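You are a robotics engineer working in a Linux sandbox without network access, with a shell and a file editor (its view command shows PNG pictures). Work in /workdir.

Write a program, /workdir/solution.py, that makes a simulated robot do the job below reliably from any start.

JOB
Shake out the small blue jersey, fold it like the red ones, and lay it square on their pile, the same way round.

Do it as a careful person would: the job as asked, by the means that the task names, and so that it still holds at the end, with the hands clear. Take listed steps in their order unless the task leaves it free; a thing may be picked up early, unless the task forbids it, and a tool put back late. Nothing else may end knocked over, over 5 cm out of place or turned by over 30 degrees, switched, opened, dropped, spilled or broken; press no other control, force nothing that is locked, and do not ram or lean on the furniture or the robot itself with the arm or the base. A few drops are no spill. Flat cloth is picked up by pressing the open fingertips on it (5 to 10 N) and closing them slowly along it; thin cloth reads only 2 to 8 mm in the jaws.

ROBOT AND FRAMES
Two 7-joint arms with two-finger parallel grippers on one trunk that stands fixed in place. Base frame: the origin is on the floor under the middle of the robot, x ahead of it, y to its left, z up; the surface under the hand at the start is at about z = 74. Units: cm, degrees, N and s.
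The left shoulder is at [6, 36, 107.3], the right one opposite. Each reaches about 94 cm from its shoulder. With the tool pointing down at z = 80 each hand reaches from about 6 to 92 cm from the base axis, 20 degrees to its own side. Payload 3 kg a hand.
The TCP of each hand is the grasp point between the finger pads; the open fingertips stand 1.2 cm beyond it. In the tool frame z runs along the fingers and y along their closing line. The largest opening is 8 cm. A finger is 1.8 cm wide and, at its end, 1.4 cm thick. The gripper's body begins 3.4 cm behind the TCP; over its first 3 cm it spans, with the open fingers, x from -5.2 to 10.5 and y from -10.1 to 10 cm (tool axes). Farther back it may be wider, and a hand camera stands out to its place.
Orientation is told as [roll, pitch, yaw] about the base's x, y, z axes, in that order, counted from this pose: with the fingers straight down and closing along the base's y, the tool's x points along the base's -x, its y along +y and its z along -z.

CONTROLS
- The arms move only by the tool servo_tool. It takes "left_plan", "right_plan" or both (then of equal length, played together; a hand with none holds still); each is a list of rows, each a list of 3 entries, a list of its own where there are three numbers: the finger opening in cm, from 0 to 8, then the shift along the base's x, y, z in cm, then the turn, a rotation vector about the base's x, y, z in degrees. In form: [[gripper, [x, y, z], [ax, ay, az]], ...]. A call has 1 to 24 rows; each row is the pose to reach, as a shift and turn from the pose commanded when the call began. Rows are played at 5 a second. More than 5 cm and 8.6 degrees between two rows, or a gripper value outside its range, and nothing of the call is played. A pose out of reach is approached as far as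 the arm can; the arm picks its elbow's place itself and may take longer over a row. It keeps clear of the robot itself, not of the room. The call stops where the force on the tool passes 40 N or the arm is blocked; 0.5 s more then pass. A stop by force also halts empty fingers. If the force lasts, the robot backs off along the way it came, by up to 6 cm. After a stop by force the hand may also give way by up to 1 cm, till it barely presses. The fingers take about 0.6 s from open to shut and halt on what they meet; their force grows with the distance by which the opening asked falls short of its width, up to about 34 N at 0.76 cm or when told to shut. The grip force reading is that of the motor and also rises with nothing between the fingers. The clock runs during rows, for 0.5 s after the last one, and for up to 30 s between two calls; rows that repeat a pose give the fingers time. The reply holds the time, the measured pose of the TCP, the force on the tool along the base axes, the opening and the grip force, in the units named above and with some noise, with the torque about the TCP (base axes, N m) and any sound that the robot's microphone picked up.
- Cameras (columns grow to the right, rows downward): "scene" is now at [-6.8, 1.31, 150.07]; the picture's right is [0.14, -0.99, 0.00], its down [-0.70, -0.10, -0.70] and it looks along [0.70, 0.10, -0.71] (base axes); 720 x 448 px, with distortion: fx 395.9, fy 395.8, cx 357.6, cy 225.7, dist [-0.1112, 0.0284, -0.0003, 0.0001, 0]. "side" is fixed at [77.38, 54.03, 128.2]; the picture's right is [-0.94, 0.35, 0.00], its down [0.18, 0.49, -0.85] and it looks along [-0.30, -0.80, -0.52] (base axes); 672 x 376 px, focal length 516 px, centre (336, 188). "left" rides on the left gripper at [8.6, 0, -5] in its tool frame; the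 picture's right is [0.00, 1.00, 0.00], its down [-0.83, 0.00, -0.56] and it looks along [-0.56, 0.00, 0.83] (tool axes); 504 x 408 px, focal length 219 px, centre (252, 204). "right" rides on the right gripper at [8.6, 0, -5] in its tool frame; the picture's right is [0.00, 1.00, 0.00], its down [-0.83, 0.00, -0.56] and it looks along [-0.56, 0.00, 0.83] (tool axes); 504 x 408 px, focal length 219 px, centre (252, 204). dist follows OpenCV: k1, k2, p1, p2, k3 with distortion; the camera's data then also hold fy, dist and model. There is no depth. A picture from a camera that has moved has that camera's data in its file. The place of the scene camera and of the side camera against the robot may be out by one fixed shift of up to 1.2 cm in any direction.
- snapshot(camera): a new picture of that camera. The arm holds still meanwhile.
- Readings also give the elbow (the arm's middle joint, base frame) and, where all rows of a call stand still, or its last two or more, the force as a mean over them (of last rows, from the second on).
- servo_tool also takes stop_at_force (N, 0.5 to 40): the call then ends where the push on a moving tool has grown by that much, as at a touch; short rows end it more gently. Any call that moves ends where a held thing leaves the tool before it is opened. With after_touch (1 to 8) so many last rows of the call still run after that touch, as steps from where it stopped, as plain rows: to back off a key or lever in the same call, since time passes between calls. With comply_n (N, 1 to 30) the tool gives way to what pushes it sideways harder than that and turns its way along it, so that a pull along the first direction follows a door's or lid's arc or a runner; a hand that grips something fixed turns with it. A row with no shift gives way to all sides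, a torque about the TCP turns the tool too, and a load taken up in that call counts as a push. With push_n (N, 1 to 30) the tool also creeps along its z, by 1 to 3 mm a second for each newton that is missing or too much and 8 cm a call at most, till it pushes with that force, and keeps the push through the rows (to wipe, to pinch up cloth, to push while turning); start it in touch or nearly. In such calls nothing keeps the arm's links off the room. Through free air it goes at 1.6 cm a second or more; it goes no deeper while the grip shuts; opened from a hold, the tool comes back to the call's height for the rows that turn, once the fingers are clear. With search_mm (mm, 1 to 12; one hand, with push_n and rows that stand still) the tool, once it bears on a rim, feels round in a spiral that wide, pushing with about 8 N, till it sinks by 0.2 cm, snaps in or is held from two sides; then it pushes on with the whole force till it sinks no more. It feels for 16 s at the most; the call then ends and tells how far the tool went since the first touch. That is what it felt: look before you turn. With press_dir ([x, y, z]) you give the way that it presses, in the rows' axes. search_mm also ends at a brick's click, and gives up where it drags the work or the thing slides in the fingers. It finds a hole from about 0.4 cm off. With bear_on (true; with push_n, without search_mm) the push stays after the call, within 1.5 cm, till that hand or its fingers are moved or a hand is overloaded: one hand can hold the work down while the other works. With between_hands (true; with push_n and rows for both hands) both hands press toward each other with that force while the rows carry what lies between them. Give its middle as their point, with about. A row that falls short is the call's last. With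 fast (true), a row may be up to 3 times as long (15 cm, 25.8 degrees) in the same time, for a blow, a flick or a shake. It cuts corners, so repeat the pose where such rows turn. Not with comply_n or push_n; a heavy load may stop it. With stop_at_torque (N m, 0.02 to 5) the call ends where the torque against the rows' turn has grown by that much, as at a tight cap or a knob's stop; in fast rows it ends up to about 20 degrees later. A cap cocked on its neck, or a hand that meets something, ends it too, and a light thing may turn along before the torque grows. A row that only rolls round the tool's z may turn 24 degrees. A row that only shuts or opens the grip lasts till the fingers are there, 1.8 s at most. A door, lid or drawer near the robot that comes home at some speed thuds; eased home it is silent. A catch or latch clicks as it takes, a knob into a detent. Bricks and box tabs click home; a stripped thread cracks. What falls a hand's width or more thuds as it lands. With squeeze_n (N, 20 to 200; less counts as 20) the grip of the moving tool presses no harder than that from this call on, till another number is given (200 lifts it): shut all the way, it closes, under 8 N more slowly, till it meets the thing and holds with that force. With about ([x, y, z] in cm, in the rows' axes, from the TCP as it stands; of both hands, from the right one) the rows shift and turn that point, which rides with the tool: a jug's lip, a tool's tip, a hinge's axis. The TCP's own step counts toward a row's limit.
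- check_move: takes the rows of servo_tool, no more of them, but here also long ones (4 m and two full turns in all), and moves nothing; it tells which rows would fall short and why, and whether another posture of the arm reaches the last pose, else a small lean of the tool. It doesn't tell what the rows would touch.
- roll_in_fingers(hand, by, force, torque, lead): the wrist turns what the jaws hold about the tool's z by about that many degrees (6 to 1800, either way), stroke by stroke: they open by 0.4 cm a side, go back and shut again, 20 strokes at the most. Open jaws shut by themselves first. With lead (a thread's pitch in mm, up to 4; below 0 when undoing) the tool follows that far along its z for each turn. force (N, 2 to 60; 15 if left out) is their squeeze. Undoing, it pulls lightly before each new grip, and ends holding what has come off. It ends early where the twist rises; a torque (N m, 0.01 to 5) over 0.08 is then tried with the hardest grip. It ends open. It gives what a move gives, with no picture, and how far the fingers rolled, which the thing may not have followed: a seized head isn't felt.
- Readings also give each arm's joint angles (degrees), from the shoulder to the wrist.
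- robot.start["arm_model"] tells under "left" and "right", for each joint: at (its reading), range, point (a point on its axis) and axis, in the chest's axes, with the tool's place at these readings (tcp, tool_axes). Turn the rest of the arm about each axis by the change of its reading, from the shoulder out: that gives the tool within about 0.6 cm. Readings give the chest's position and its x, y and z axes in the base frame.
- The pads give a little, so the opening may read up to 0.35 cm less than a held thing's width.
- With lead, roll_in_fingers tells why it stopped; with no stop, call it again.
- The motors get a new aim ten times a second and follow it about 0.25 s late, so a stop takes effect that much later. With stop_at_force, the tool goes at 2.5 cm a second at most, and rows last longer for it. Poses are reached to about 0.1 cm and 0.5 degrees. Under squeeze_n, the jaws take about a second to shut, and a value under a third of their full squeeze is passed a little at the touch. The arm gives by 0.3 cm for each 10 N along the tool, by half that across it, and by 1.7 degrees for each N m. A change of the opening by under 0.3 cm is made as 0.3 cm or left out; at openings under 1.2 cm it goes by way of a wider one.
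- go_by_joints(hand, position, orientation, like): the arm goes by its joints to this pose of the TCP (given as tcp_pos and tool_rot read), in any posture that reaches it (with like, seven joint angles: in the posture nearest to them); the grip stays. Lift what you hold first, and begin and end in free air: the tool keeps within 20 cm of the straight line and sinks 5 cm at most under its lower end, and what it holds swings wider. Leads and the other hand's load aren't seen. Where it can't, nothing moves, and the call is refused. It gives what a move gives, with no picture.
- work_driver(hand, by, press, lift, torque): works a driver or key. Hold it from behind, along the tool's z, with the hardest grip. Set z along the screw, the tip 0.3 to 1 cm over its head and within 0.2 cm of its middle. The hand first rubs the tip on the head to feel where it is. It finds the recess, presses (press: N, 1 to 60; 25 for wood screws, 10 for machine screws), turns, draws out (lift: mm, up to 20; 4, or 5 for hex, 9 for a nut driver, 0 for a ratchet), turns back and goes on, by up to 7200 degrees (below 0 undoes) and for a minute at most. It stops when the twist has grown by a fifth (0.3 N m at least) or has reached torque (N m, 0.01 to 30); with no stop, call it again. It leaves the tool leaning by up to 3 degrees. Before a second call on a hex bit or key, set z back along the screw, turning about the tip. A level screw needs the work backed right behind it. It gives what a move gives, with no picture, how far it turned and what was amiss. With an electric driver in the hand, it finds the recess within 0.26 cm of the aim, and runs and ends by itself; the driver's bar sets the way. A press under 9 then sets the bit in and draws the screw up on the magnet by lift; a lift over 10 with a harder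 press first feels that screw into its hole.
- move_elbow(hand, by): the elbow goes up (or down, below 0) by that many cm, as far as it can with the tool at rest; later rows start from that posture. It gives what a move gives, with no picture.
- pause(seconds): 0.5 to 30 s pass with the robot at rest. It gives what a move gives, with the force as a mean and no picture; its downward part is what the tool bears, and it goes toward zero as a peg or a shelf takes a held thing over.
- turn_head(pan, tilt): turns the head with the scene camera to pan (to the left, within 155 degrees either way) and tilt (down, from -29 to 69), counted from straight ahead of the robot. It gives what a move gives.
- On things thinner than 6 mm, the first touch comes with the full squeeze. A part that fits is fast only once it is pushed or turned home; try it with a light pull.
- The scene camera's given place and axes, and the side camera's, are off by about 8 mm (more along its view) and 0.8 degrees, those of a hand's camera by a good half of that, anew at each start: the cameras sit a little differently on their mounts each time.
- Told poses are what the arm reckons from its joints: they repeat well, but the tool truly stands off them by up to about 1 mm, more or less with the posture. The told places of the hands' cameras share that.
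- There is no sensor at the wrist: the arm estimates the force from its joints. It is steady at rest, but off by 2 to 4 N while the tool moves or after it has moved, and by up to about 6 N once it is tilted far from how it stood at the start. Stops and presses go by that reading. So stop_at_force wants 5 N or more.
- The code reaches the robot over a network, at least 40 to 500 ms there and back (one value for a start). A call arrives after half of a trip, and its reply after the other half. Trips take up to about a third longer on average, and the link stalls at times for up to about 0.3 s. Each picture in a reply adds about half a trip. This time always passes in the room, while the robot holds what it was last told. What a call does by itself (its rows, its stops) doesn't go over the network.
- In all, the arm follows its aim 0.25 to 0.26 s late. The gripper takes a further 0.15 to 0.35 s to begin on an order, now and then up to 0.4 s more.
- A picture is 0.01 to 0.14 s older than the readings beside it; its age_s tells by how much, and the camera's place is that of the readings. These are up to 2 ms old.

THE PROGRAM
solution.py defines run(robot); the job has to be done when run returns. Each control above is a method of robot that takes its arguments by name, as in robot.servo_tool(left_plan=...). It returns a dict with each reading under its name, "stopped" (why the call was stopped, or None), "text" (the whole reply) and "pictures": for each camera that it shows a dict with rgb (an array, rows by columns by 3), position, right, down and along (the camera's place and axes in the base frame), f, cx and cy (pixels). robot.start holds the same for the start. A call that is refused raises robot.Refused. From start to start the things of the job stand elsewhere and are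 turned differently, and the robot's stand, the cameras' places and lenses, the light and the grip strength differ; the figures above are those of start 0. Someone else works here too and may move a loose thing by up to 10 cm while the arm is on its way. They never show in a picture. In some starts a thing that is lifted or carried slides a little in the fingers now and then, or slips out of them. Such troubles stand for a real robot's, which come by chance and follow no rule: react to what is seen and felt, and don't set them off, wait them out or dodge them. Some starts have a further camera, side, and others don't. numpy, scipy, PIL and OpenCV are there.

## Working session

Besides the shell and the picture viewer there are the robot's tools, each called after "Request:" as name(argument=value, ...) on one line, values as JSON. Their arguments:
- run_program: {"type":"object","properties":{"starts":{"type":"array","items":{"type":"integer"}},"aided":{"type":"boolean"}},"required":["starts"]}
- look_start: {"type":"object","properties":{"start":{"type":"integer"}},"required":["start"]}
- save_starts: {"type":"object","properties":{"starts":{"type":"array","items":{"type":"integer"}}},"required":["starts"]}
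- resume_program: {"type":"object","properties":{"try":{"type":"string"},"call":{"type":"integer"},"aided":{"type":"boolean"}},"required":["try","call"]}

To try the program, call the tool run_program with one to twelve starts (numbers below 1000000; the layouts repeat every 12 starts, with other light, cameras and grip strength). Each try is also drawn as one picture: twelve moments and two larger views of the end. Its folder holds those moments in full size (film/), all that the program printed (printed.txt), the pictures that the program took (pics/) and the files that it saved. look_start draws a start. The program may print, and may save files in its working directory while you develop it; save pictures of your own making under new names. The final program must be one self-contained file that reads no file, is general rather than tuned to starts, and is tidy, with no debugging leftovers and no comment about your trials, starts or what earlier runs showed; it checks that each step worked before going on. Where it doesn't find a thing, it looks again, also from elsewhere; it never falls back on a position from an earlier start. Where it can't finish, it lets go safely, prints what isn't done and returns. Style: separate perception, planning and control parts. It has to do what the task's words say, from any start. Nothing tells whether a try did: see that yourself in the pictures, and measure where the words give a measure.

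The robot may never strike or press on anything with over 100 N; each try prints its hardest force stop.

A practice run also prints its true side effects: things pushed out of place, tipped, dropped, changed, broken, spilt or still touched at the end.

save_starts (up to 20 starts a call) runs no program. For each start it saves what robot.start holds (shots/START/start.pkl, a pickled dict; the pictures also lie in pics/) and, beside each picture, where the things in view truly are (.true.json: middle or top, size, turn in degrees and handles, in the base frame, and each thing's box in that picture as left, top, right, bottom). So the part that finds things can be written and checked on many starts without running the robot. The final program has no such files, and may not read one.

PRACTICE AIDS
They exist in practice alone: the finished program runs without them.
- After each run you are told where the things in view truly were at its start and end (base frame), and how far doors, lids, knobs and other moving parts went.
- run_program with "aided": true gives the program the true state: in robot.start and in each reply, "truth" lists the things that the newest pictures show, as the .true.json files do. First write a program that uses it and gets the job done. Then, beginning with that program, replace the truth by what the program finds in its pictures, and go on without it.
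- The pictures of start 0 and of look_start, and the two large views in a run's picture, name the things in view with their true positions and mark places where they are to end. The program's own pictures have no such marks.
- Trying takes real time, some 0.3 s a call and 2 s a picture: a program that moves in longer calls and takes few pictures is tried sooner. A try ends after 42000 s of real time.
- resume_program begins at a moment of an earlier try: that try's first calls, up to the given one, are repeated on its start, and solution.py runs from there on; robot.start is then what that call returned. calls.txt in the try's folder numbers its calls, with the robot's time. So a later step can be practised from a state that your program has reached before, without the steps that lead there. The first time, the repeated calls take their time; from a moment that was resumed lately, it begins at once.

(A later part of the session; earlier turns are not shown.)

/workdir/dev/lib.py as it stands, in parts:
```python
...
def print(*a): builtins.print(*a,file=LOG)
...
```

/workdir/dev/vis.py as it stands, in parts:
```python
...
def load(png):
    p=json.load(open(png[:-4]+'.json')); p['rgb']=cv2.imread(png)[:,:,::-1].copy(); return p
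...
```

```bash
cd /workdir; ls; echo; cat dev/lib.py
```

```text
__pycache__
dev
pics
runs
shots
solution.py
start0
view
## Plan after 008 (one-hand carry by fold edge collapses packet, sleeves fall out; one 55 N stop, cause unknown, maybe hands too close)
P3-slide: H-far (hem far, collar near, face down; truth cuff 1 in RIGHT hand). e=table near edge. state A laid toward robot, fold line x_f=max(e+5,37); hem corners partial lift, lay toward far; cuffs->sleeve folds (closed loop w/ scene cam, end v~-8, apex<=19); hem corners in; collar fold (small pinch near collar tips; top pinch leaves hook folded back!); push pile to near strip in line; 2 hands slide packet fold-edge-first up onto pile; push pile back (<1cm). Disclose pile move in final answer.
- pinch with press>=4N often takes 6 s and ends with low grip force (6-12N) but holds. width on cloth 0.2-0.8

import numpy as np, cv2, time, pickle, builtins
LOG=open('log.txt','a',buffering=1)
def print(*a): builtins.print(*a,file=LOG)
from scipy.spatial.transform import Rotation as Rot
R0 = np.diag([-1.0, 1.0, -1.0])
def rot(yaw=0, pitch=0, roll=0):
    return Rot.from_euler('xyz', [roll, pitch, yaw], degrees=True)
class Bot:
    def __init__(s, robot):
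        s.r = robot; s.last = robot.start
        s.pos = {}; s.rot = {}; s.grip = {}
        for h in ('left','right'):
            s.sync(h); s.grip[h] = 8.0 if s.last[h+'_gripper_width']>7.5 else (0.0 if s.last[h+'_gripper_force']>5 else s.last[h+'_gripper_width'])
        s.t0=time.time()
    def sync(s,h):
        s.pos[h]=np.array(s.last[h+'_tcp_pos'],float); s.rot[h]=Rot.from_euler('xyz',s.last[h+'_tool_rot'],degrees=True)
    def show(s,tag='',only=None):
        l=s.last
        print(f"[{tag}] t={l['time']:.1f} real={time.time()-s.t0:.0f} stop={(l['stopped'] or '')[:60]}", *[f"\n    {h} {l[h+'_tcp_pos']} {l[h+'_tool_rot']} F={l[h+'_contact_force']} w={l[h+'_gripper_width']} gf={l[h+'_gripper_force']}" for h in ('left','right') if only in (None,h)])
        for th in l.get('truth',[]) or []:
            if 'blue' in th['name']: print('    ',{k:v for k,v in th.items() if k not in ('name','box','corners')}); break
    def play(s, paths, **kw):
        """paths: hand -> list of (grip,pos,rot) absolute"""
        n=max(len(p) for p in paths.values())
        for a in range(0,n,24):
            args={}
            ends={}
            for h,p in paths.items():
                p=list(p)+[p[-1]]*(n-len(p)); p=p[a:a+24]
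                args[h+'_plan']=[[float(g),[float(v) for v in np.asarray(q)-s.pos[h]],[float(v) for v in (r*s.rot[h].inv()).as_rotvec(degrees=True)]] for g,q,r in p]
                ends[h]=p[-1]
            s.last=s.r.servo_tool(**args,**kw)
            for h,(g,q,r) in ends.items():
                s.grip[h]=g; s.pos[h]=np.array(q,float); s.rot[h]=r
                if s.last['stopped'] or 'push_n' in kw or np.linalg.norm(s.pos[h]-s.last[h+'_tcp_pos'])>1: s.sync(h)
            if s.last['stopped'] or any(np.linalg.norm(s.pos[h]-ends[h][1])>1 for h in ends): break
        return s.last
    def move(s, step=4.5, turn=8.0, hold=0, kw={}, **goals):
        """goals: hand=(pos, rot or None, grip or None) or list of such"""
        goals={h:(g if isinstance(g,list) else [g]) for h,g in goals.items()}
        paths={h:[] for h in goals}; cur={h:(s.grip[h],s.pos[h],s.rot[h]) for h in goals}
        for k in range(max(len(g) for g in goals.values())):
            tg={}; n=1
            for h,g in goals.items():
                q,r,w=(tuple(g[min(k,len(g)-1)])+(None,None))[:3]
                tg[h]=(cur[h][0] if w is None else w, cur[h][1] if q is None else np.array(q,float), cur[h][2] if r is None else r)
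                n=max(n,int(np.ceil(np.linalg.norm(tg[h][1]-cur[h][1])/step)),int(np.ceil(np.degrees((tg[h][2]*cur[h][2].inv()).magnitude())/turn)))
            for h in goals:
                rv=(tg[h][2]*cur[h][2].inv()).as_rotvec()
                for i in range(1,n+1):
                    f=i/n
                    paths[h].append((tg[h][0],cur[h][1]+f*(tg[h][1]-cur[h][1]),Rot.from_rotvec(rv*f)*cur[h][2]))
                cur[h]=tg[h]
        for h in goals: paths[h]+= [paths[h][-1]]*hold
        return s.play(paths,**kw)
    def snap(s,cam):
        s.shot=s.r.snapshot(camera=cam); s.last={**s.last,**{k:v for k,v in s.shot.items() if k in ('truth',)}}; return s.shot['pictures'][cam]
    def pinch(s,h,xy,yaw=0,w=4.0,z0=77.0,v=1,r=None,press=0.2):
        r=rot(yaw) if r is None else r
        s.move(**{h:[([xy[0],xy[1],max(z0+4,min(s.pos[h][2],86))],r,w),([xy[0],xy[1],z0],r,w)]})
        if np.linalg.norm(s.pos[h][:2]-xy)>1: s.show('SHORT'); raise SystemExit
        s.move(**{h:([xy[0],xy[1],74.5],r,w)},step=0.5,kw=dict(stop_at_force=5)); s.show('touch',h)
        p=s.pos[h]-[0,0,press]
        n=[1,5,10][v]
        s.play({h:[(w,p,r)]+[(w*max(0,1-(i+1)/n),p+[0.03*(i%2),0,0],r) for i in range(n+3)]}); s.show('pinched',h)
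    def pinch2(s,w=3.0,z0=76.6,press=0.2,**g):
        """g: hand=(xy,rot)"""
        s.move(**{h:[([*xy,max(z0+3,min(s.pos[h][2],82))],r,w),([*xy,z0],r,w)] for h,(xy,r) in g.items()})
        for h,(xy,r) in g.items():
            if np.linalg.norm(s.pos[h][:2]-xy)>1: s.show('SHORT'); raise SystemExit
            s.move(**{h:([*xy,74.5],r,w)},step=0.5,kw=dict(stop_at_force=5))
        s.show('touch')
        s.play({h:[(w,s.pos[h]-[0,0,press],r),(0,s.pos[h]-[0,0,press],r)] for h,(xy,r) in g.items()}); s.show('pinched')
def tilt(v,yaw=0):
    """tool pointing leaned toward horizontal vector v by |v| degrees"""
    return Rot.from_rotvec([v[1],-v[0],0],degrees=True)*rot(yaw)
def blue(b):
    return [t for t in b.last['truth'] if 'blue' in t['name']][0]
STARTS={0: 51.24, 1: 64.18, 2: 62.05, 3: 51.58, 4: 59.93, 5: 64.02, 6: 53.8, 7: 57.42, 8: 61.03, 9: 61.41, 10: 50.05, 11: 59.89}
def which(b): return min(STARTS,key=lambda i:abs(STARTS[i]-b.pos['left'][0]))
```

```bash
cd /workdir; cat dev/e5.py; echo ------; cat dev/e6.py; echo -----; cat dev/vis.py; cat dev/o.py; cat dev/sheet.py; ls runs; ls shots/0 shots/0/pics
```

```text
def run(robot):
    b=Bot(robot); L=rot(-90); R=rot(90); cy=14.5
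    b.move(left=([62,26,90],L),right=([63,3,90],R))
    b.pinch2(left=((62.3,25.5),L),right=((63.2,3.7),R))
    def both(pts,s=10.9,**kw): b.move(left=[([x,cy+s,z],tilt((t,0),-90)) for x,z,t in pts],right=[([x,cy-s,z],tilt((t,0),90)) for x,z,t in pts],**kw)
    both([(63,78,0),(77,96,20),(77,112,35)],hold=1); b.snap('scene'); b.snap('side'); b.show('lifted')
    both([(76,108,30),(46,79,0),(42,76,0),(41.5,75.5,0)]); b.show('laid')
    b.move(left=(None,None,3),right=(None,None,3)); b.show('open')
    def look(tag):
        b.move(left=[(b.pos['left']+[0,0,5],),([50,45,100],rot(-30),4)],right=[(b.pos['right']+[0,0,5],),([55,cy-3,110],rot(0,12),8)]); b.snap('right'); b.show(tag)
    look('flat')
    t=blue(b); C=np.array(t['own_corners'])[:,:2]; n=np.array(t['neck'][:2]); cy=n[1]; x0=n[0]+1
    cl,cr=(C[1],C[0]) if C[1,1]>C[0,1] else (C[0],C[1])
    def into(c,sg): d=np.array([x0-9,cy+sg*14])-c; return c+2.5*d/np.linalg.norm(d), np.degrees(np.arctan2(d[1],d[0]))
    (pl,al),(pr,ar)=into(cl,1),into(cr,-1); print(pl,al,pr,ar)
    b.move(left=([*pl,90],rot(al)),right=([*pr,90],rot(ar))); b.snap('left'); b.snap('right')
    b.pinch2(w=4,z0=77.5,left=(pl,rot(al)),right=(pr,rot(ar)))
    P=lambda u,v,h:np.array([x0-u,cy+v,75.4+h])
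    b.move(left=[([*pl,79],),(P(21.7,32.7,2),rot(-58))],right=[([*pr,79],),(P(21.7,-32.7,2),rot(58))]); b.snap('scene'); b.snap('left'); b.snap('right'); b.show('spread')
    for h,sg in (('left',1),('right',-1)):
        b.move(**{h:[(P(21.7,sg*9.2,21),rot(-90*sg)),(P(21.7,-sg*12.5,4),rot(-90*sg))]},step=3.5); b.snap('scene'); b.snap(h); b.show('over')
        b.move(**{h:[(P(26,-sg*5,8),),(P(29,sg*2.5,1.5),),(None,None,4)]},step=3.5); b.show('down')
        if h=='left': b.move(left=[(P(29,2.5,8),),([50,42,100],rot(-30))]); b.snap('scene')
    look('sleeves'); b.snap('scene')
    b.move(right=([50,cy,92],rot(0,10))); b.snap('right')
------
def project(pic,P):
    d=np.asarray(P,float)-pic['position']; z=np.maximum(d@np.array(pic['along']),1e-3)
    return np.stack([pic['cx']+pic['f']*(d@np.array(pic['right']))/z,pic['cy']+pic['f']*(d@np.array(pic['down']))/z],-1)
def pts(pic,z):
    X,Y=np.meshgrid(np.arange(30,90,.2),np.arange(-20,45,.2),indexing='ij'); uv=project(pic,np.stack([X,Y,np.full_like(X,z)],-1)).astype(np.float32)
    im=cv2.remap(np.ascontiguousarray(pic['rgb']),uv[...,0],uv[...,1],cv2.INTER_LINEAR).astype(float)
    m=cv2.morphologyEx(((im[...,2]-im[...,0])/(im.sum(-1)+20)>0.06).astype(np.uint8),cv2.MORPH_OPEN,np.ones((3,3)))>0
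    return np.stack([X[m],Y[m]],-1)
def run(robot):
    b=Bot(robot); L=rot(-90); R=rot(90); cy=14.8
    def look(tag,x=55,z=100):
        b.move(left=[(b.pos['left']+[0,0,5],),([50,45,100],rot(-60),3)],right=[(b.pos['right']+[0,0,5],),([x,cy,z],rot(0,15),8)]); p=b.snap('right'); b.show(tag); return p
    b.move(left=([43,27,88],L,3),right=([42,2,88],rot(0),3))
    b.pinch2(left=((43,25),L),right=((41.5,3.3),rot(0))); print(b.last['text'][-400:])
    b.move(left=[([43,23,79.5],),([43,18,77.5],),([43,17.5,76.3],),(None,None,2.5),([43,17,82],),([45,40,95],)],step=3); b.snap('scene')
    b.move(right=[([41.5,5.5,79.5],),([41.5,11,77.5],),([41.5,11.5,76.3],),(None,None,2.5),([41.5,12,82],)],step=3)
    P=pts(look('hem'),75); x1=np.percentile(P[:,0],99.7); x0=np.percentile(P[:,0],0.5); print(x0,x1)
    TL=tilt((0,-10),-90); TR=tilt((0,10),90)
    b.move(left=([70,27,90],TL),right=([70,3,90],TR))
    b.pinch2(z0=77.8,left=((71.3,20.7),TL),right=((69.8,9.0),TR)); print(b.last['text'][-400:])
    xm=(x0+74)/2
    def both(pts,**kw): b.move(left=[([x+.7*(x-xm)/15,20.9,z],) for x,z in pts],right=[([x-.7*(x-xm)/15,8.9,z],) for x,z in pts],**kw)
    both([(69,81),(xm+1,75.5+15)],step=3); b.snap('side'); b.show('apex')
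    both([(x0+5,82),(x0+2.5,77.3)],step=3); b.snap('side'); b.snap('scene'); b.show('over')
    b.move(left=(None,None,2.5),right=(None,None,2.5))
    both([(x0-1.5,77.5),(x0-2,82)],step=1.5)
    P=pts(look('half',x=50),76); x1=np.percentile(P[:,0],99); ym=np.mean(np.percentile(P[P[:,0]>x1-5,1],[1,99])); print(x1,ym)
    b.snap('scene'); b.snap('side')
    b.move(right=[([x1,ym,92],rot(90)),([x1-2,ym,86],rot(179))],step=10,turn=20,kw=dict(fast=True))
    b.pinch2(w=4,z0=79,right=((x1-2.6,ym),rot(179))); print(b.last['text'][-400:])
    b.move(right=[([x1-3,ym,80],),([x1-12,ym,94],),([x1-12,ym,102],)],step=3,hold=2); b.snap('scene'); b.snap('side'); b.snap('right'); b.show('hang')
    b.move(right=[([65,-15,103],rot(90)),([82,-40.6,100],rot(0))],hold=2); b.snap('scene'); b.snap('side'); b.snap('right'); b.show('above')
    b.move(right=[([82,-40.6,96.5],),([68,-40.6,84.5],),([65,-40.6,81.8],)],step=2); b.snap('side'); b.snap('right'); b.show('laid')
    b.move(right=[(None,None,4),([64,-40.6,88],),([74,-40.6,100],rot(0,18),8)]); b.snap('right'); b.snap('side'); b.snap('scene'); b.show('end')
-----
import numpy as np, cv2, json, glob
def load(png):
    p=json.load(open(png[:-4]+'.json')); p['rgb']=cv2.imread(png)[:,:,::-1].copy(); return p
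def project(pic,P):
    d=np.asarray(P,float)-pic['position']
    z=np.maximum(d@np.array(pic['along']),1e-3); x=d@np.array(pic['right'])/z; y=d@np.array(pic['down'])/z
    if 'dist' in pic:
        k1,k2,p1,p2,k3=pic['dist']; r2=np.minimum(x*x+y*y,2.5); k=1+r2*(k1+r2*(k2+r2*k3))
        x,y=x*k+2*p1*x*y+p2*(r2+2*x*x),y*k+p1*(r2+2*y*y)+2*p2*x*y
    return np.stack([pic['cx']+pic['f']*x,pic['cy']+pic.get('fy',pic['f'])*y],-1)
def ortho(pic,z=74.3,x=(20,110),y=(-75,65),res=0.25,grid=True):
    xs=np.arange(x[1],x[0],-res); ys=np.arange(y[1],y[0],-res)
    X,Y=np.meshgrid(xs,ys,indexing='ij'); uv=project(pic,np.stack([X,Y,np.full_like(X,z)],-1)).astype(np.float32)
    im=cv2.remap(pic['rgb'],uv[...,0],uv[...,1],cv2.INTER_LINEAR)[:,:,::-1].copy()
    if grid:
        for gx in range(int(np.ceil(x[0]/10))*10,int(x[1])+1,10):
            for gy in range(int(np.ceil(y[0]/10))*10,int(y[1])+1,10):
                cv2.drawMarker(im,(int((y[1]-gy)/res),int((x[1]-gx)/res)),(255,255,255),cv2.MARKER_CROSS,5)
            cv2.putText(im,str(gx),(0,int((x[1]-gx)/res)+4),0,0.35,(0,255,0),1)
        for gy in range(int(np.ceil(y[0]/10))*10,int(y[1])+1,10): cv2.putText(im,str(gy),(int((y[1]-gy)/res)-8,im.shape[0]-3),0,0.35,(0,255,0),1)
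    return im
import sys
from vis import *; from sheet import sheet
def br(im): return cv2.convertScaleAbs(im,alpha=1.6,beta=-15)
def O(f,z=74.5,x=(35,85),y=(-20,50),res=0.11): return br(ortho(load(f),z,x=x,y=y,res=res))
import sys, cv2, numpy as np
def sheet(files, out, cols=3, w=None, labels=None):
    ims=[cv2.imread(f) if isinstance(f,str) else f for f in files]
    if w is None: w=ims[0].shape[1]
    h=max(int(i.shape[0]*w/i.shape[1]) for i in ims)
    rows=(len(ims)+cols-1)//cols
    S=np.zeros((rows*h,cols*w,3),np.uint8)
    for k,i in enumerate(ims):
        i=cv2.resize(i,(w,int(i.shape[0]*w/i.shape[1])),interpolation=cv2.INTER_AREA if w<i.shape[1] else cv2.INTER_CUBIC)
        t=labels[k] if labels else (files[k][-28:] if isinstance(files[k],str) else str(k))
        cv2.putText(i,t,(3,14),0,0.45,(0,255,255),1)
        S[k//cols*h:k//cols*h+i.shape[0],k%cols*w:k%cols*w+w]=i
    cv2.imwrite(out,S)
if __name__=='__main__':
    sheet(sys.argv[4:],sys.argv[1],int(sys.argv[2]),int(sys.argv[3]))
002_start0
003_start0
004_start0
005_start0
005_start1
006_start0
006_start1
006_start2
006_start3
006_start4
006_start6
006_start7
006_start9
007_start4
008_start4
shots/0:
pics
start.pkl

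shots/0/pics:
000_left.json
000_left.png
000_left.true.json
000_right.json
000_right.png
000_right.true.json
000_scene.json
000_scene.png
000_scene.true.json
000_side.json
000_side.png
000_side.true.json
```

View /workdir/start0/pics/000_scene.png

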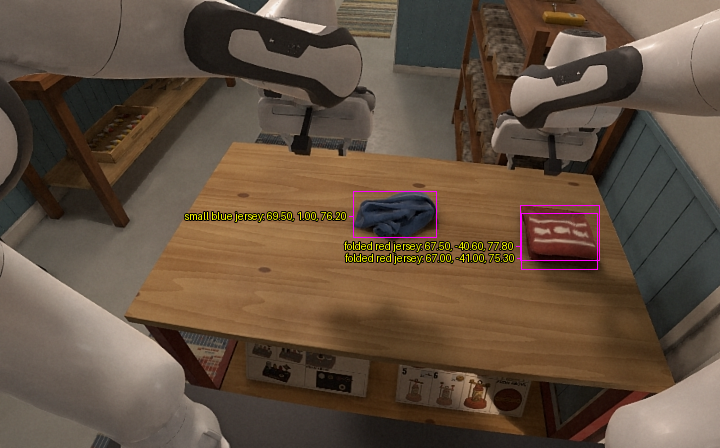

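```bash
cd /workdir; ls runs/008_start4 runs/007_start4 runs/006_start0 view pics; cat shots/0/pics/000_scene.true.json | head -c 3000; cat shots/0/pics/000_scene.json
```

```text
pics:

runs/006_start0:
calls.txt
film.png
printed.txt
solution.py

runs/007_start4:
calls.txt
film.png
log.txt
printed.txt
solution.py

runs/008_start4:
calls.txt
film.png
log.txt
printed.txt
solution.py

view:
a.png
{"time_s": 0.0, "things": [{"name": "small blue jersey", "centre": [69.5, 1.0, 76.2], "corners": [[79.5, -5.3, 74.4], [71.0, 12.8, 74.2], [61.1, 5.5, 74.6], [70.1, -8.2, 76.6]], "top_z": 80.3, "own_corners": [[63.6, -0.8, 74.2], [62.0, 4.6, 74.2], [71.2, 4.2, 75.4], [76.9, 1.1, 75.7]], "lies_open": 0.2, "neck": [68.2, 13.1, 74.2], "box": [353, 191, 436, 237]}, {"name": "folded red jersey", "centre": [67.5, -40.6, 77.8], "size": [18.4, 18.3, 2.6], "yaw": -89.0, "tilt": 0, "foot_top_z": [76.6, 79.1], "box": [520, 205, 599, 260]}, {"name": "folded red jersey", "centre": [67.0, -41.0, 75.3], "size": [18.4, 18.3, 2.6], "yaw": -91.0, "tilt": 0, "foot_top_z": [73.9, 76.7], "box": [521, 213, 597, 269]}]}{"position": [-6.8, 1.31, 150.07], "right": [0.1354, -0.9908, 0.0], "down": [-0.704, -0.0962, -0.7037], "along": [0.6972, 0.0953, -0.7105], "f": 395.9, "cx": 357.6, "cy": 225.7, "fy": 395.8, "dist": [-0.1112, 0.0284, -0.0003, 0.0001, 0], "model": "radial", "age_s": 0.034}
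```

View /workdir/runs/007_start4/film.png

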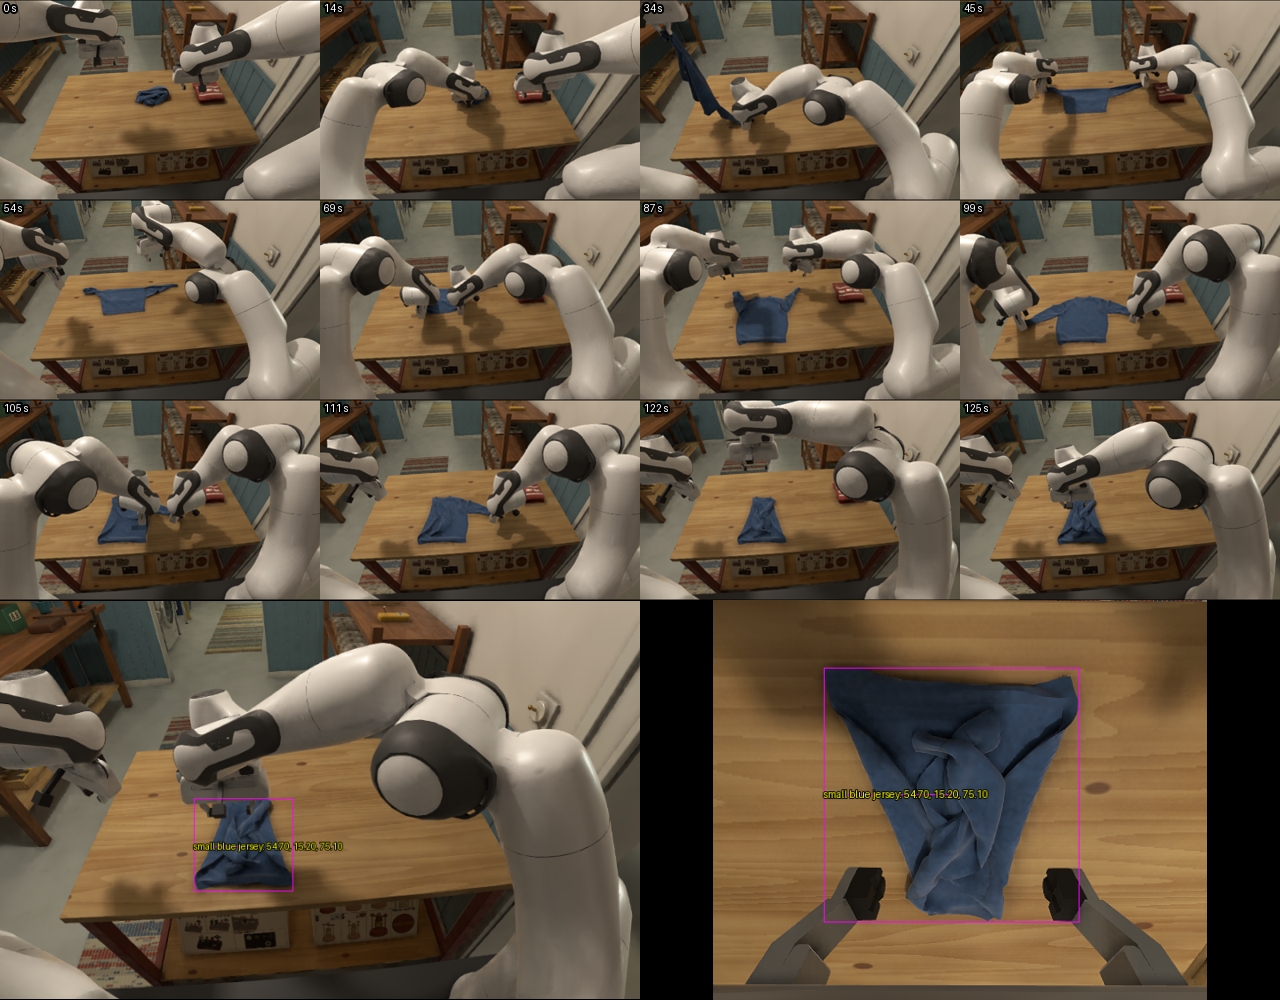

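View /workdir/runs/008_start4/film.png

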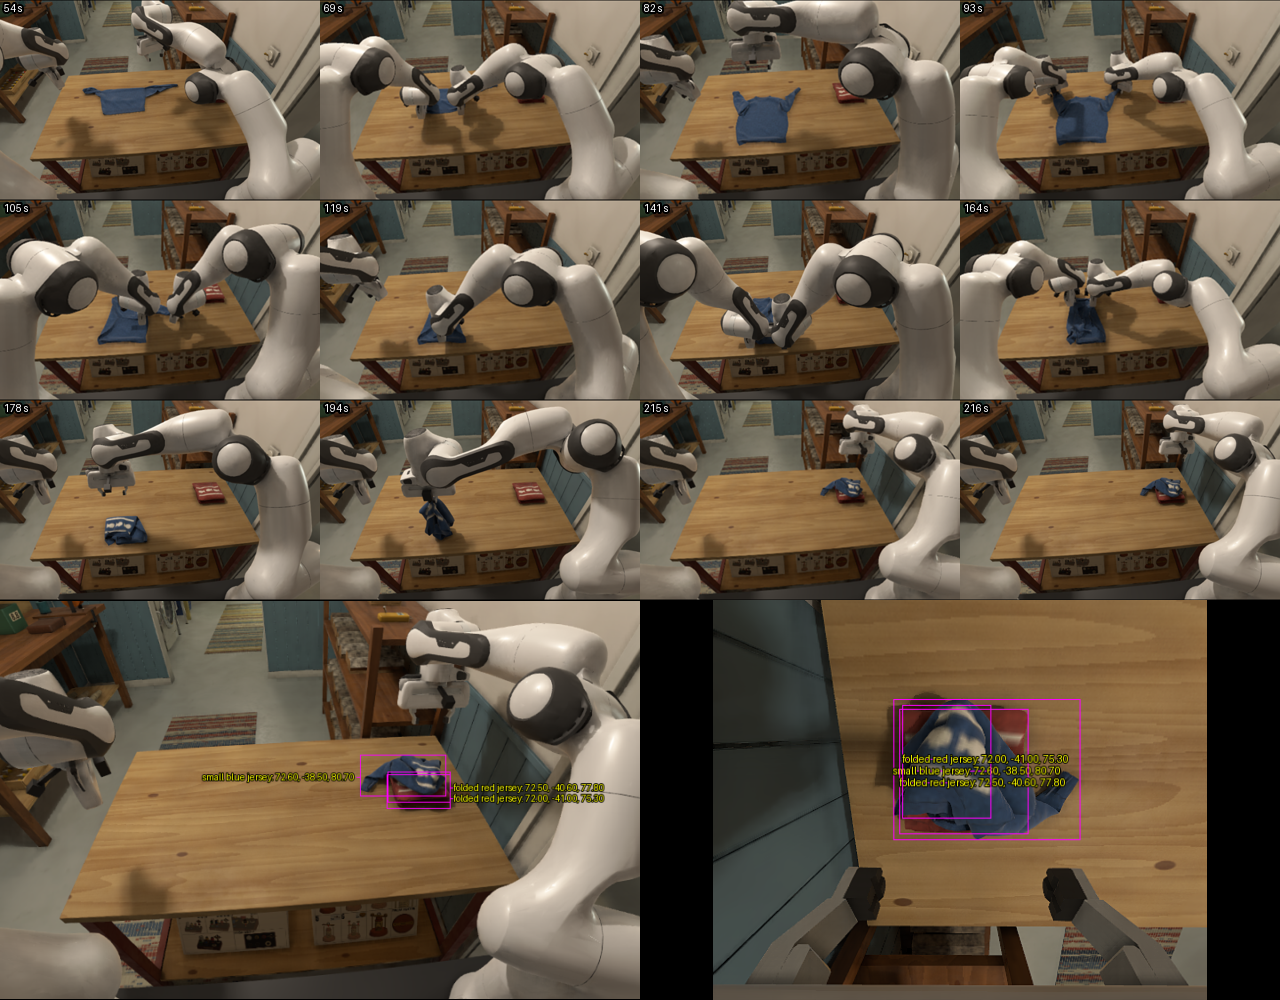

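```bash
cd /workdir; cat dev/e4.py; echo ----; cat runs/006_start0/solution.py | sed -n '/^def run/,$p'; tail -30 runs/008_start4/printed.txt
```

```text
TC={0:(65,0),1:(60,5),2:(65,-10),3:(65,0),4:(70,0),6:(65,5),7:(65,0),9:(60,5)}
def run(robot):
    b=Bot(robot); k=which(b); i=list(TC).index(k); v=i%3; tx,ty=TC[k]; cy=ty+8
    print('variant',i,'pinch',v)
    t=blue(b); c=np.array(t['centre'])
    H=np.array(t['own_corners'][:2]); p=H[1,:2]+[1,0]
    b.move(right=([45,-30,100],rot()),left=([p[0],p[1],95],rot()))
    b.pinch('left',p,0,w=3.5,z0=78.5,v=v)
    b.move(left=[([p[0],p[1],100],),([55,cy-5,138],),([55,cy+35,128],)],hold=2); b.snap('scene'); b.show('up')
    if b.last['left_gripper_width']<0.15: return
    H=np.array(blue(b)['own_corners']); j=np.argmax(np.linalg.norm(H[:2]-b.pos['left'],axis=1)); p=H[j]
    if p[2]>75.5:
        b.move(left=(b.pos['left']+[0,8,74-p[2]-12],)); b.snap('scene'); b.show('lower'); p=np.array(blue(b)['own_corners'][j])
    d=b.pos['left'][:2]-p[:2]; d/=np.linalg.norm(d)
    b.move(right=([p[0],p[1]-4,88],rot(90))); b.snap('right')
    b.pinch('right',p[:2]+2.5*d,90,w=3.5,v=v)
    b.move(left=[([55,cy+33,122],rot(-90)),],right=[([55,cy-33,122],rot(90)),],hold=2); b.snap('scene'); b.show('stretched')
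    if b.last['right_gripper_width']<0.15: return
    s=33
    for _ in range(8):
        if b.last['right_contact_force'][1]-b.last['left_contact_force'][1]>7: break
        s+=1; b.move(left=([55,cy+s,122],),right=([55,cy-s,122],),hold=2); print(s,b.last['left_contact_force'],b.last['right_contact_force'])
    b.snap('scene'); b.snap('side'); b.show('taut')
    s-=[1,1,4,4,1,1,7,7][i]
    def both(pts,**kw): b.move(left=[([x,cy+s,z],) for x,z in pts],right=[([x,cy-s,z],) for x,z in pts],**kw)
    if i in(0,2,6): both([(tx+14,112),(tx+12,104),(tx-15,80),(tx-22,77.5)])
    elif i in (1,3,7):
        both([(tx-20,116)],hold=1); both([(tx+10,118),(tx+10,112),(tx-5,92),(tx-20,78)],step=14,kw=dict(fast=True))
    else: both([(tx-25,112),(tx-23,104),(tx+4,80),(tx+12,77.5)])
    b.show('dragged'); b.snap('scene')
    b.move(left=[(None,None,4),(b.pos['left']+[0,3,8],),([50,45,105],rot(-30))],right=[(None,None,4),(b.pos['right']+[0,0,10],),([tx-3,cy,115],rot(0,20),8)]); b.snap('right'); b.snap('scene'); b.show('end')
----
def run(robot):
    b=Bot(robot); k=which(b); i=list(TC).index(k); v=i%3; tx,ty=TC[k]; cy=ty+8
    print('variant',i,'pinch',v)
    t=blue(b); c=np.array(t['centre'])
    H=np.array(t['own_corners'][:2]); p=H[1,:2]+[1,0]
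    b.move(right=([45,-30,100],rot()),left=([p[0],p[1],95],rot()))
    b.pinch('left',p,0,w=3.5,z0=78.5,v=v)
    b.move(left=[([p[0],p[1],100],),([55,cy-5,138],),([55,cy+35,128],)],hold=2); b.snap('scene'); b.show('up')
    if b.last['left_gripper_width']<0.15: return
    H=np.array(blue(b)['own_corners']); j=np.argmax(np.linalg.norm(H[:2]-b.pos['left'],axis=1)); p=H[j]
    if p[2]>75.5:
        b.move(left=(b.pos['left']+[0,8,74-p[2]-12],)); b.snap('scene'); b.show('lower'); p=np.array(blue(b)['own_corners'][j])
    d=b.pos['left'][:2]-p[:2]; d/=np.linalg.norm(d)
    b.move(right=([p[0],p[1]-4,88],rot(90))); b.snap('right')
    b.pinch('right',p[:2]+2.5*d,90,w=3.5,v=v)
    b.move(left=[([55,cy+33,122],rot(-90)),],right=[([55,cy-33,122],rot(90)),],hold=2); b.snap('scene'); b.show('stretched')
    if b.last['right_gripper_width']<0.15: return
    s=33
    for _ in range(8):
        if b.last['right_contact_force'][1]-b.last['left_contact_force'][1]>7: break
        s+=1; b.move(left=([55,cy+s,122],),right=([55,cy-s,122],),hold=2); print(s,b.last['left_contact_force'],b.last['right_contact_force'])
    b.snap('scene'); b.snap('side'); b.show('taut')
    s-=[1,1,4,4,1,1,7,7][i]
    def both(pts,**kw): b.move(left=[([x,cy+s,z],) for x,z in pts],right=[([x,cy-s,z],) for x,z in pts],**kw)
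    if i in(0,2,6): both([(tx+14,112),(tx+12,104),(tx-15,80),(tx-22,77.5)])
    elif i in (1,3,7):
        both([(tx-20,116)],hold=1); both([(tx+10,118),(tx+10,112),(tx-5,92),(tx-20,78)],step=14,kw=dict(fast=True))
    else: both([(tx-25,112),(tx-23,104),(tx+4,80),(tx+12,77.5)])
    b.show('dragged'); b.snap('scene')
    b.move(left=[(None,None,4),(b.pos['left']+[0,3,8],),([50,45,105],rot(-30))],right=[(None,None,4),(b.pos['right']+[0,0,10],),([tx-3,cy,115],rot(0,20),8)]); b.snap('right'); b.snap('scene'); b.show('end')
```

```bash
cd /workdir; python3 dev/sheet.py view/a.png 3 560 $(for i in 0 1 2 3 4 5 6 7 8 9 10 11; do echo shots/$i/pics/000_scene.png; done); python3 - <<'E'
import pickle,json
for i in range(12):
    s=pickle.load(open(f'shots/{i}/start.pkl','rb'))
    t=json.load(open(f'shots/{i}/pics/000_scene.true.json'))['things']
    print(i,s['left_tcp_pos'],s['right_tcp_pos'],s.get('head pan, tilt'),list(s['pictures']),[(x['name'][:10],x['centre']) for x in t])
print([k for k in s]); print(s['pictures']['scene'].keys()); print(s['arm_model']['right'])
E
```

```text
0 [51.24, 17.82, 107.97] [63.31, -26.02, 99.8] [7.8, 45.3] ['scene', 'right', 'left', 'side'] [('small blue', [69.5, 1.0, 76.2]), ('folded red', [67.5, -40.6, 77.8]), ('folded red', [67.0, -41.0, 75.3])]
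1 [64.18, 24.76, 102.69] [55.84, -17.97, 101.65] [28.8, 42.3] ['scene', 'right', 'left', 'side'] [('small blue', [63.2, 9.1, 76.2]), ('folded red', [62.5, -35.6, 77.8]), ('folded red', [62.0, -36.0, 75.3])]
2 [62.05, 10.44, 109.49] [55.63, -39.02, 106.09] [15.7, 35.8] ['scene', 'right', 'left', 'side'] [('small blue', [64.5, -6.6, 76.2]), ('folded red', [67.5, -50.6, 77.8]), ('folded red', [67.0, -51.0, 75.3])]
3 [51.58, 25.79, 104.03] [59.23, -30.92, 107.06] [2.9, 45.3] ['scene', 'right', 'left', 'side'] [('small blue', [68.1, -4.0, 76.2]), ('hall light', [55.0, -59.6, 110.9]), ('folded red', [67.5, -40.6, 77.8]), ('folded red', [67.0, -41.0, 75.3])]
4 [59.93, 18.2, 109.35] [49.83, -21.57, 100.88] [-5.3, 44.1] ['scene', 'right', 'left', 'side'] [('small blue', [72.6, -5.1, 76.2]), ('folded red', [72.5, -40.6, 77.8]), ('folded red', [72.0, -41.0, 75.3])]
5 [64.02, 12.19, 103.04] [45.02, -28.65, 109.11] [-7.4, 42.0] ['scene', 'right', 'left', 'side'] [('small blue', [76.5, -13.6, 76.2])]
6 [53.8, 29.89, 107.46] [55.23, -21.89, 102.27] [-1.1, 43.9] ['scene', 'right', 'left', 'side'] [('small blue', [71.1, 1.9, 76.2]), ('folded red', [67.5, -35.6, 77.8]), ('folded red', [67.0, -36.0, 75.3]), ('hall light', [55.0, -54.6, 110.9])]
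7 [57.42, 20.79, 106.41] [58.66, -28.07, 107.58] [5.0, 43.5] ['scene', 'right', 'left', 'side'] [('small blue', [69.5, 3.6, 76.2]), ('hall light', [55.0, -59.6, 110.9]), ('folded red', [67.5, -40.6, 77.8]), ('folded red', [67.0, -41.0, 75.3])]
8 [61.03, 20.63, 104.72] [42.6, -29.26, 108.09] [-2.0, 43.2] ['scene', 'right', 'left', 'side'] [('small blue', [70.9, -9.1, 76.2]), ('folded red', [67.5, -50.6, 77.8])]
9 [61.41, 30.96, 101.09] [50.07, -12.73, 109.7] [22.9, 33.4] ['scene', 'right', 'left', 'side'] [('small blue', [66.6, 2.5, 76.2]), ('folded red', [62.5, -35.6, 77.8]), ('folded red', [62.0, -36.0, 75.3])]
10 [50.05, 17.41, 107.11] [64.23, -21.35, 109.04] [9.3, 46.9] ['scene', 'right', 'left', 'side'] [('small blue', [65.7, 4.0, 76.2]), ('folded red', [67.5, -40.6, 77.8]), ('folded red', [67.0, -41.0, 75.3])]
11 [59.89, 16.54, 103.88] [46.42, -22.75, 107.53] [-8.8, 43.9] ['scene', 'right', 'left', 'side'] [('small blue', [76.1, -5.9, 76.2])]
['stopped', 'text', 'time', 'left_tcp_pos', 'left_tool_rot', 'left_contact_force', 'left_wrist_torque', 'left_gripper_width', 'left_gripper_force', 'left_joint angles', 'left_elbow', 'right_tcp_pos', 'right_tool_rot', 'right_contact_force', 'right_wrist_torque', 'right_gripper_width', 'right_gripper_force', 'right_joint angles', 'right_elbow', 'chest position', 'chest axes', 'head pan, tilt', 'pictures', 'arm_model']
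dict_keys(['position', 'right', 'down', 'along', 'f', 'cx', 'cy', 'fy', 'dist', 'model', 'age_s', 'rgb'])
{'at': [10.31, -21.5, 7.34, 140.45, 3.02, 60.96, 15.65], 'range': [[-164.0, 164.0], [-99.0, 99.0], [-164.0, 164.0], [6.0, 174.0], [-164.0, 164.0], [-33.0, 179.0], [-209.0, 119.0]], 'point': [[6.0, -36.0, 0.0], [6.0, -36.0, 0.0], [-5.4, -38.07, 29.4], [1.91, -35.67, 32.4], [37.96, -25.12, 20.94], [37.96, -25.12, 20.94], [46.43, -22.75, 10.24]], 'axis': [[0.0, 0.0, 1.0], [-0.1789, 0.9839, 0.0], [-0.3606, -0.0656, 0.9304], [-0.2944, 0.9545, -0.0468], [0.8416, 0.2357, -0.4859], [-0.2701, 0.9628, -0.0007], [-0.0002, -0.0008, -1.0]], 'slides': [False, False, False, False, False, False, False], 'tcp': [46.43, -22.76, 0.24], 'tool_axes': [[-1.0, -0.0003, 0.0002], [-0.0003, 1.0, -0.0008], [-0.0002, -0.0008, -1.0]]}
```

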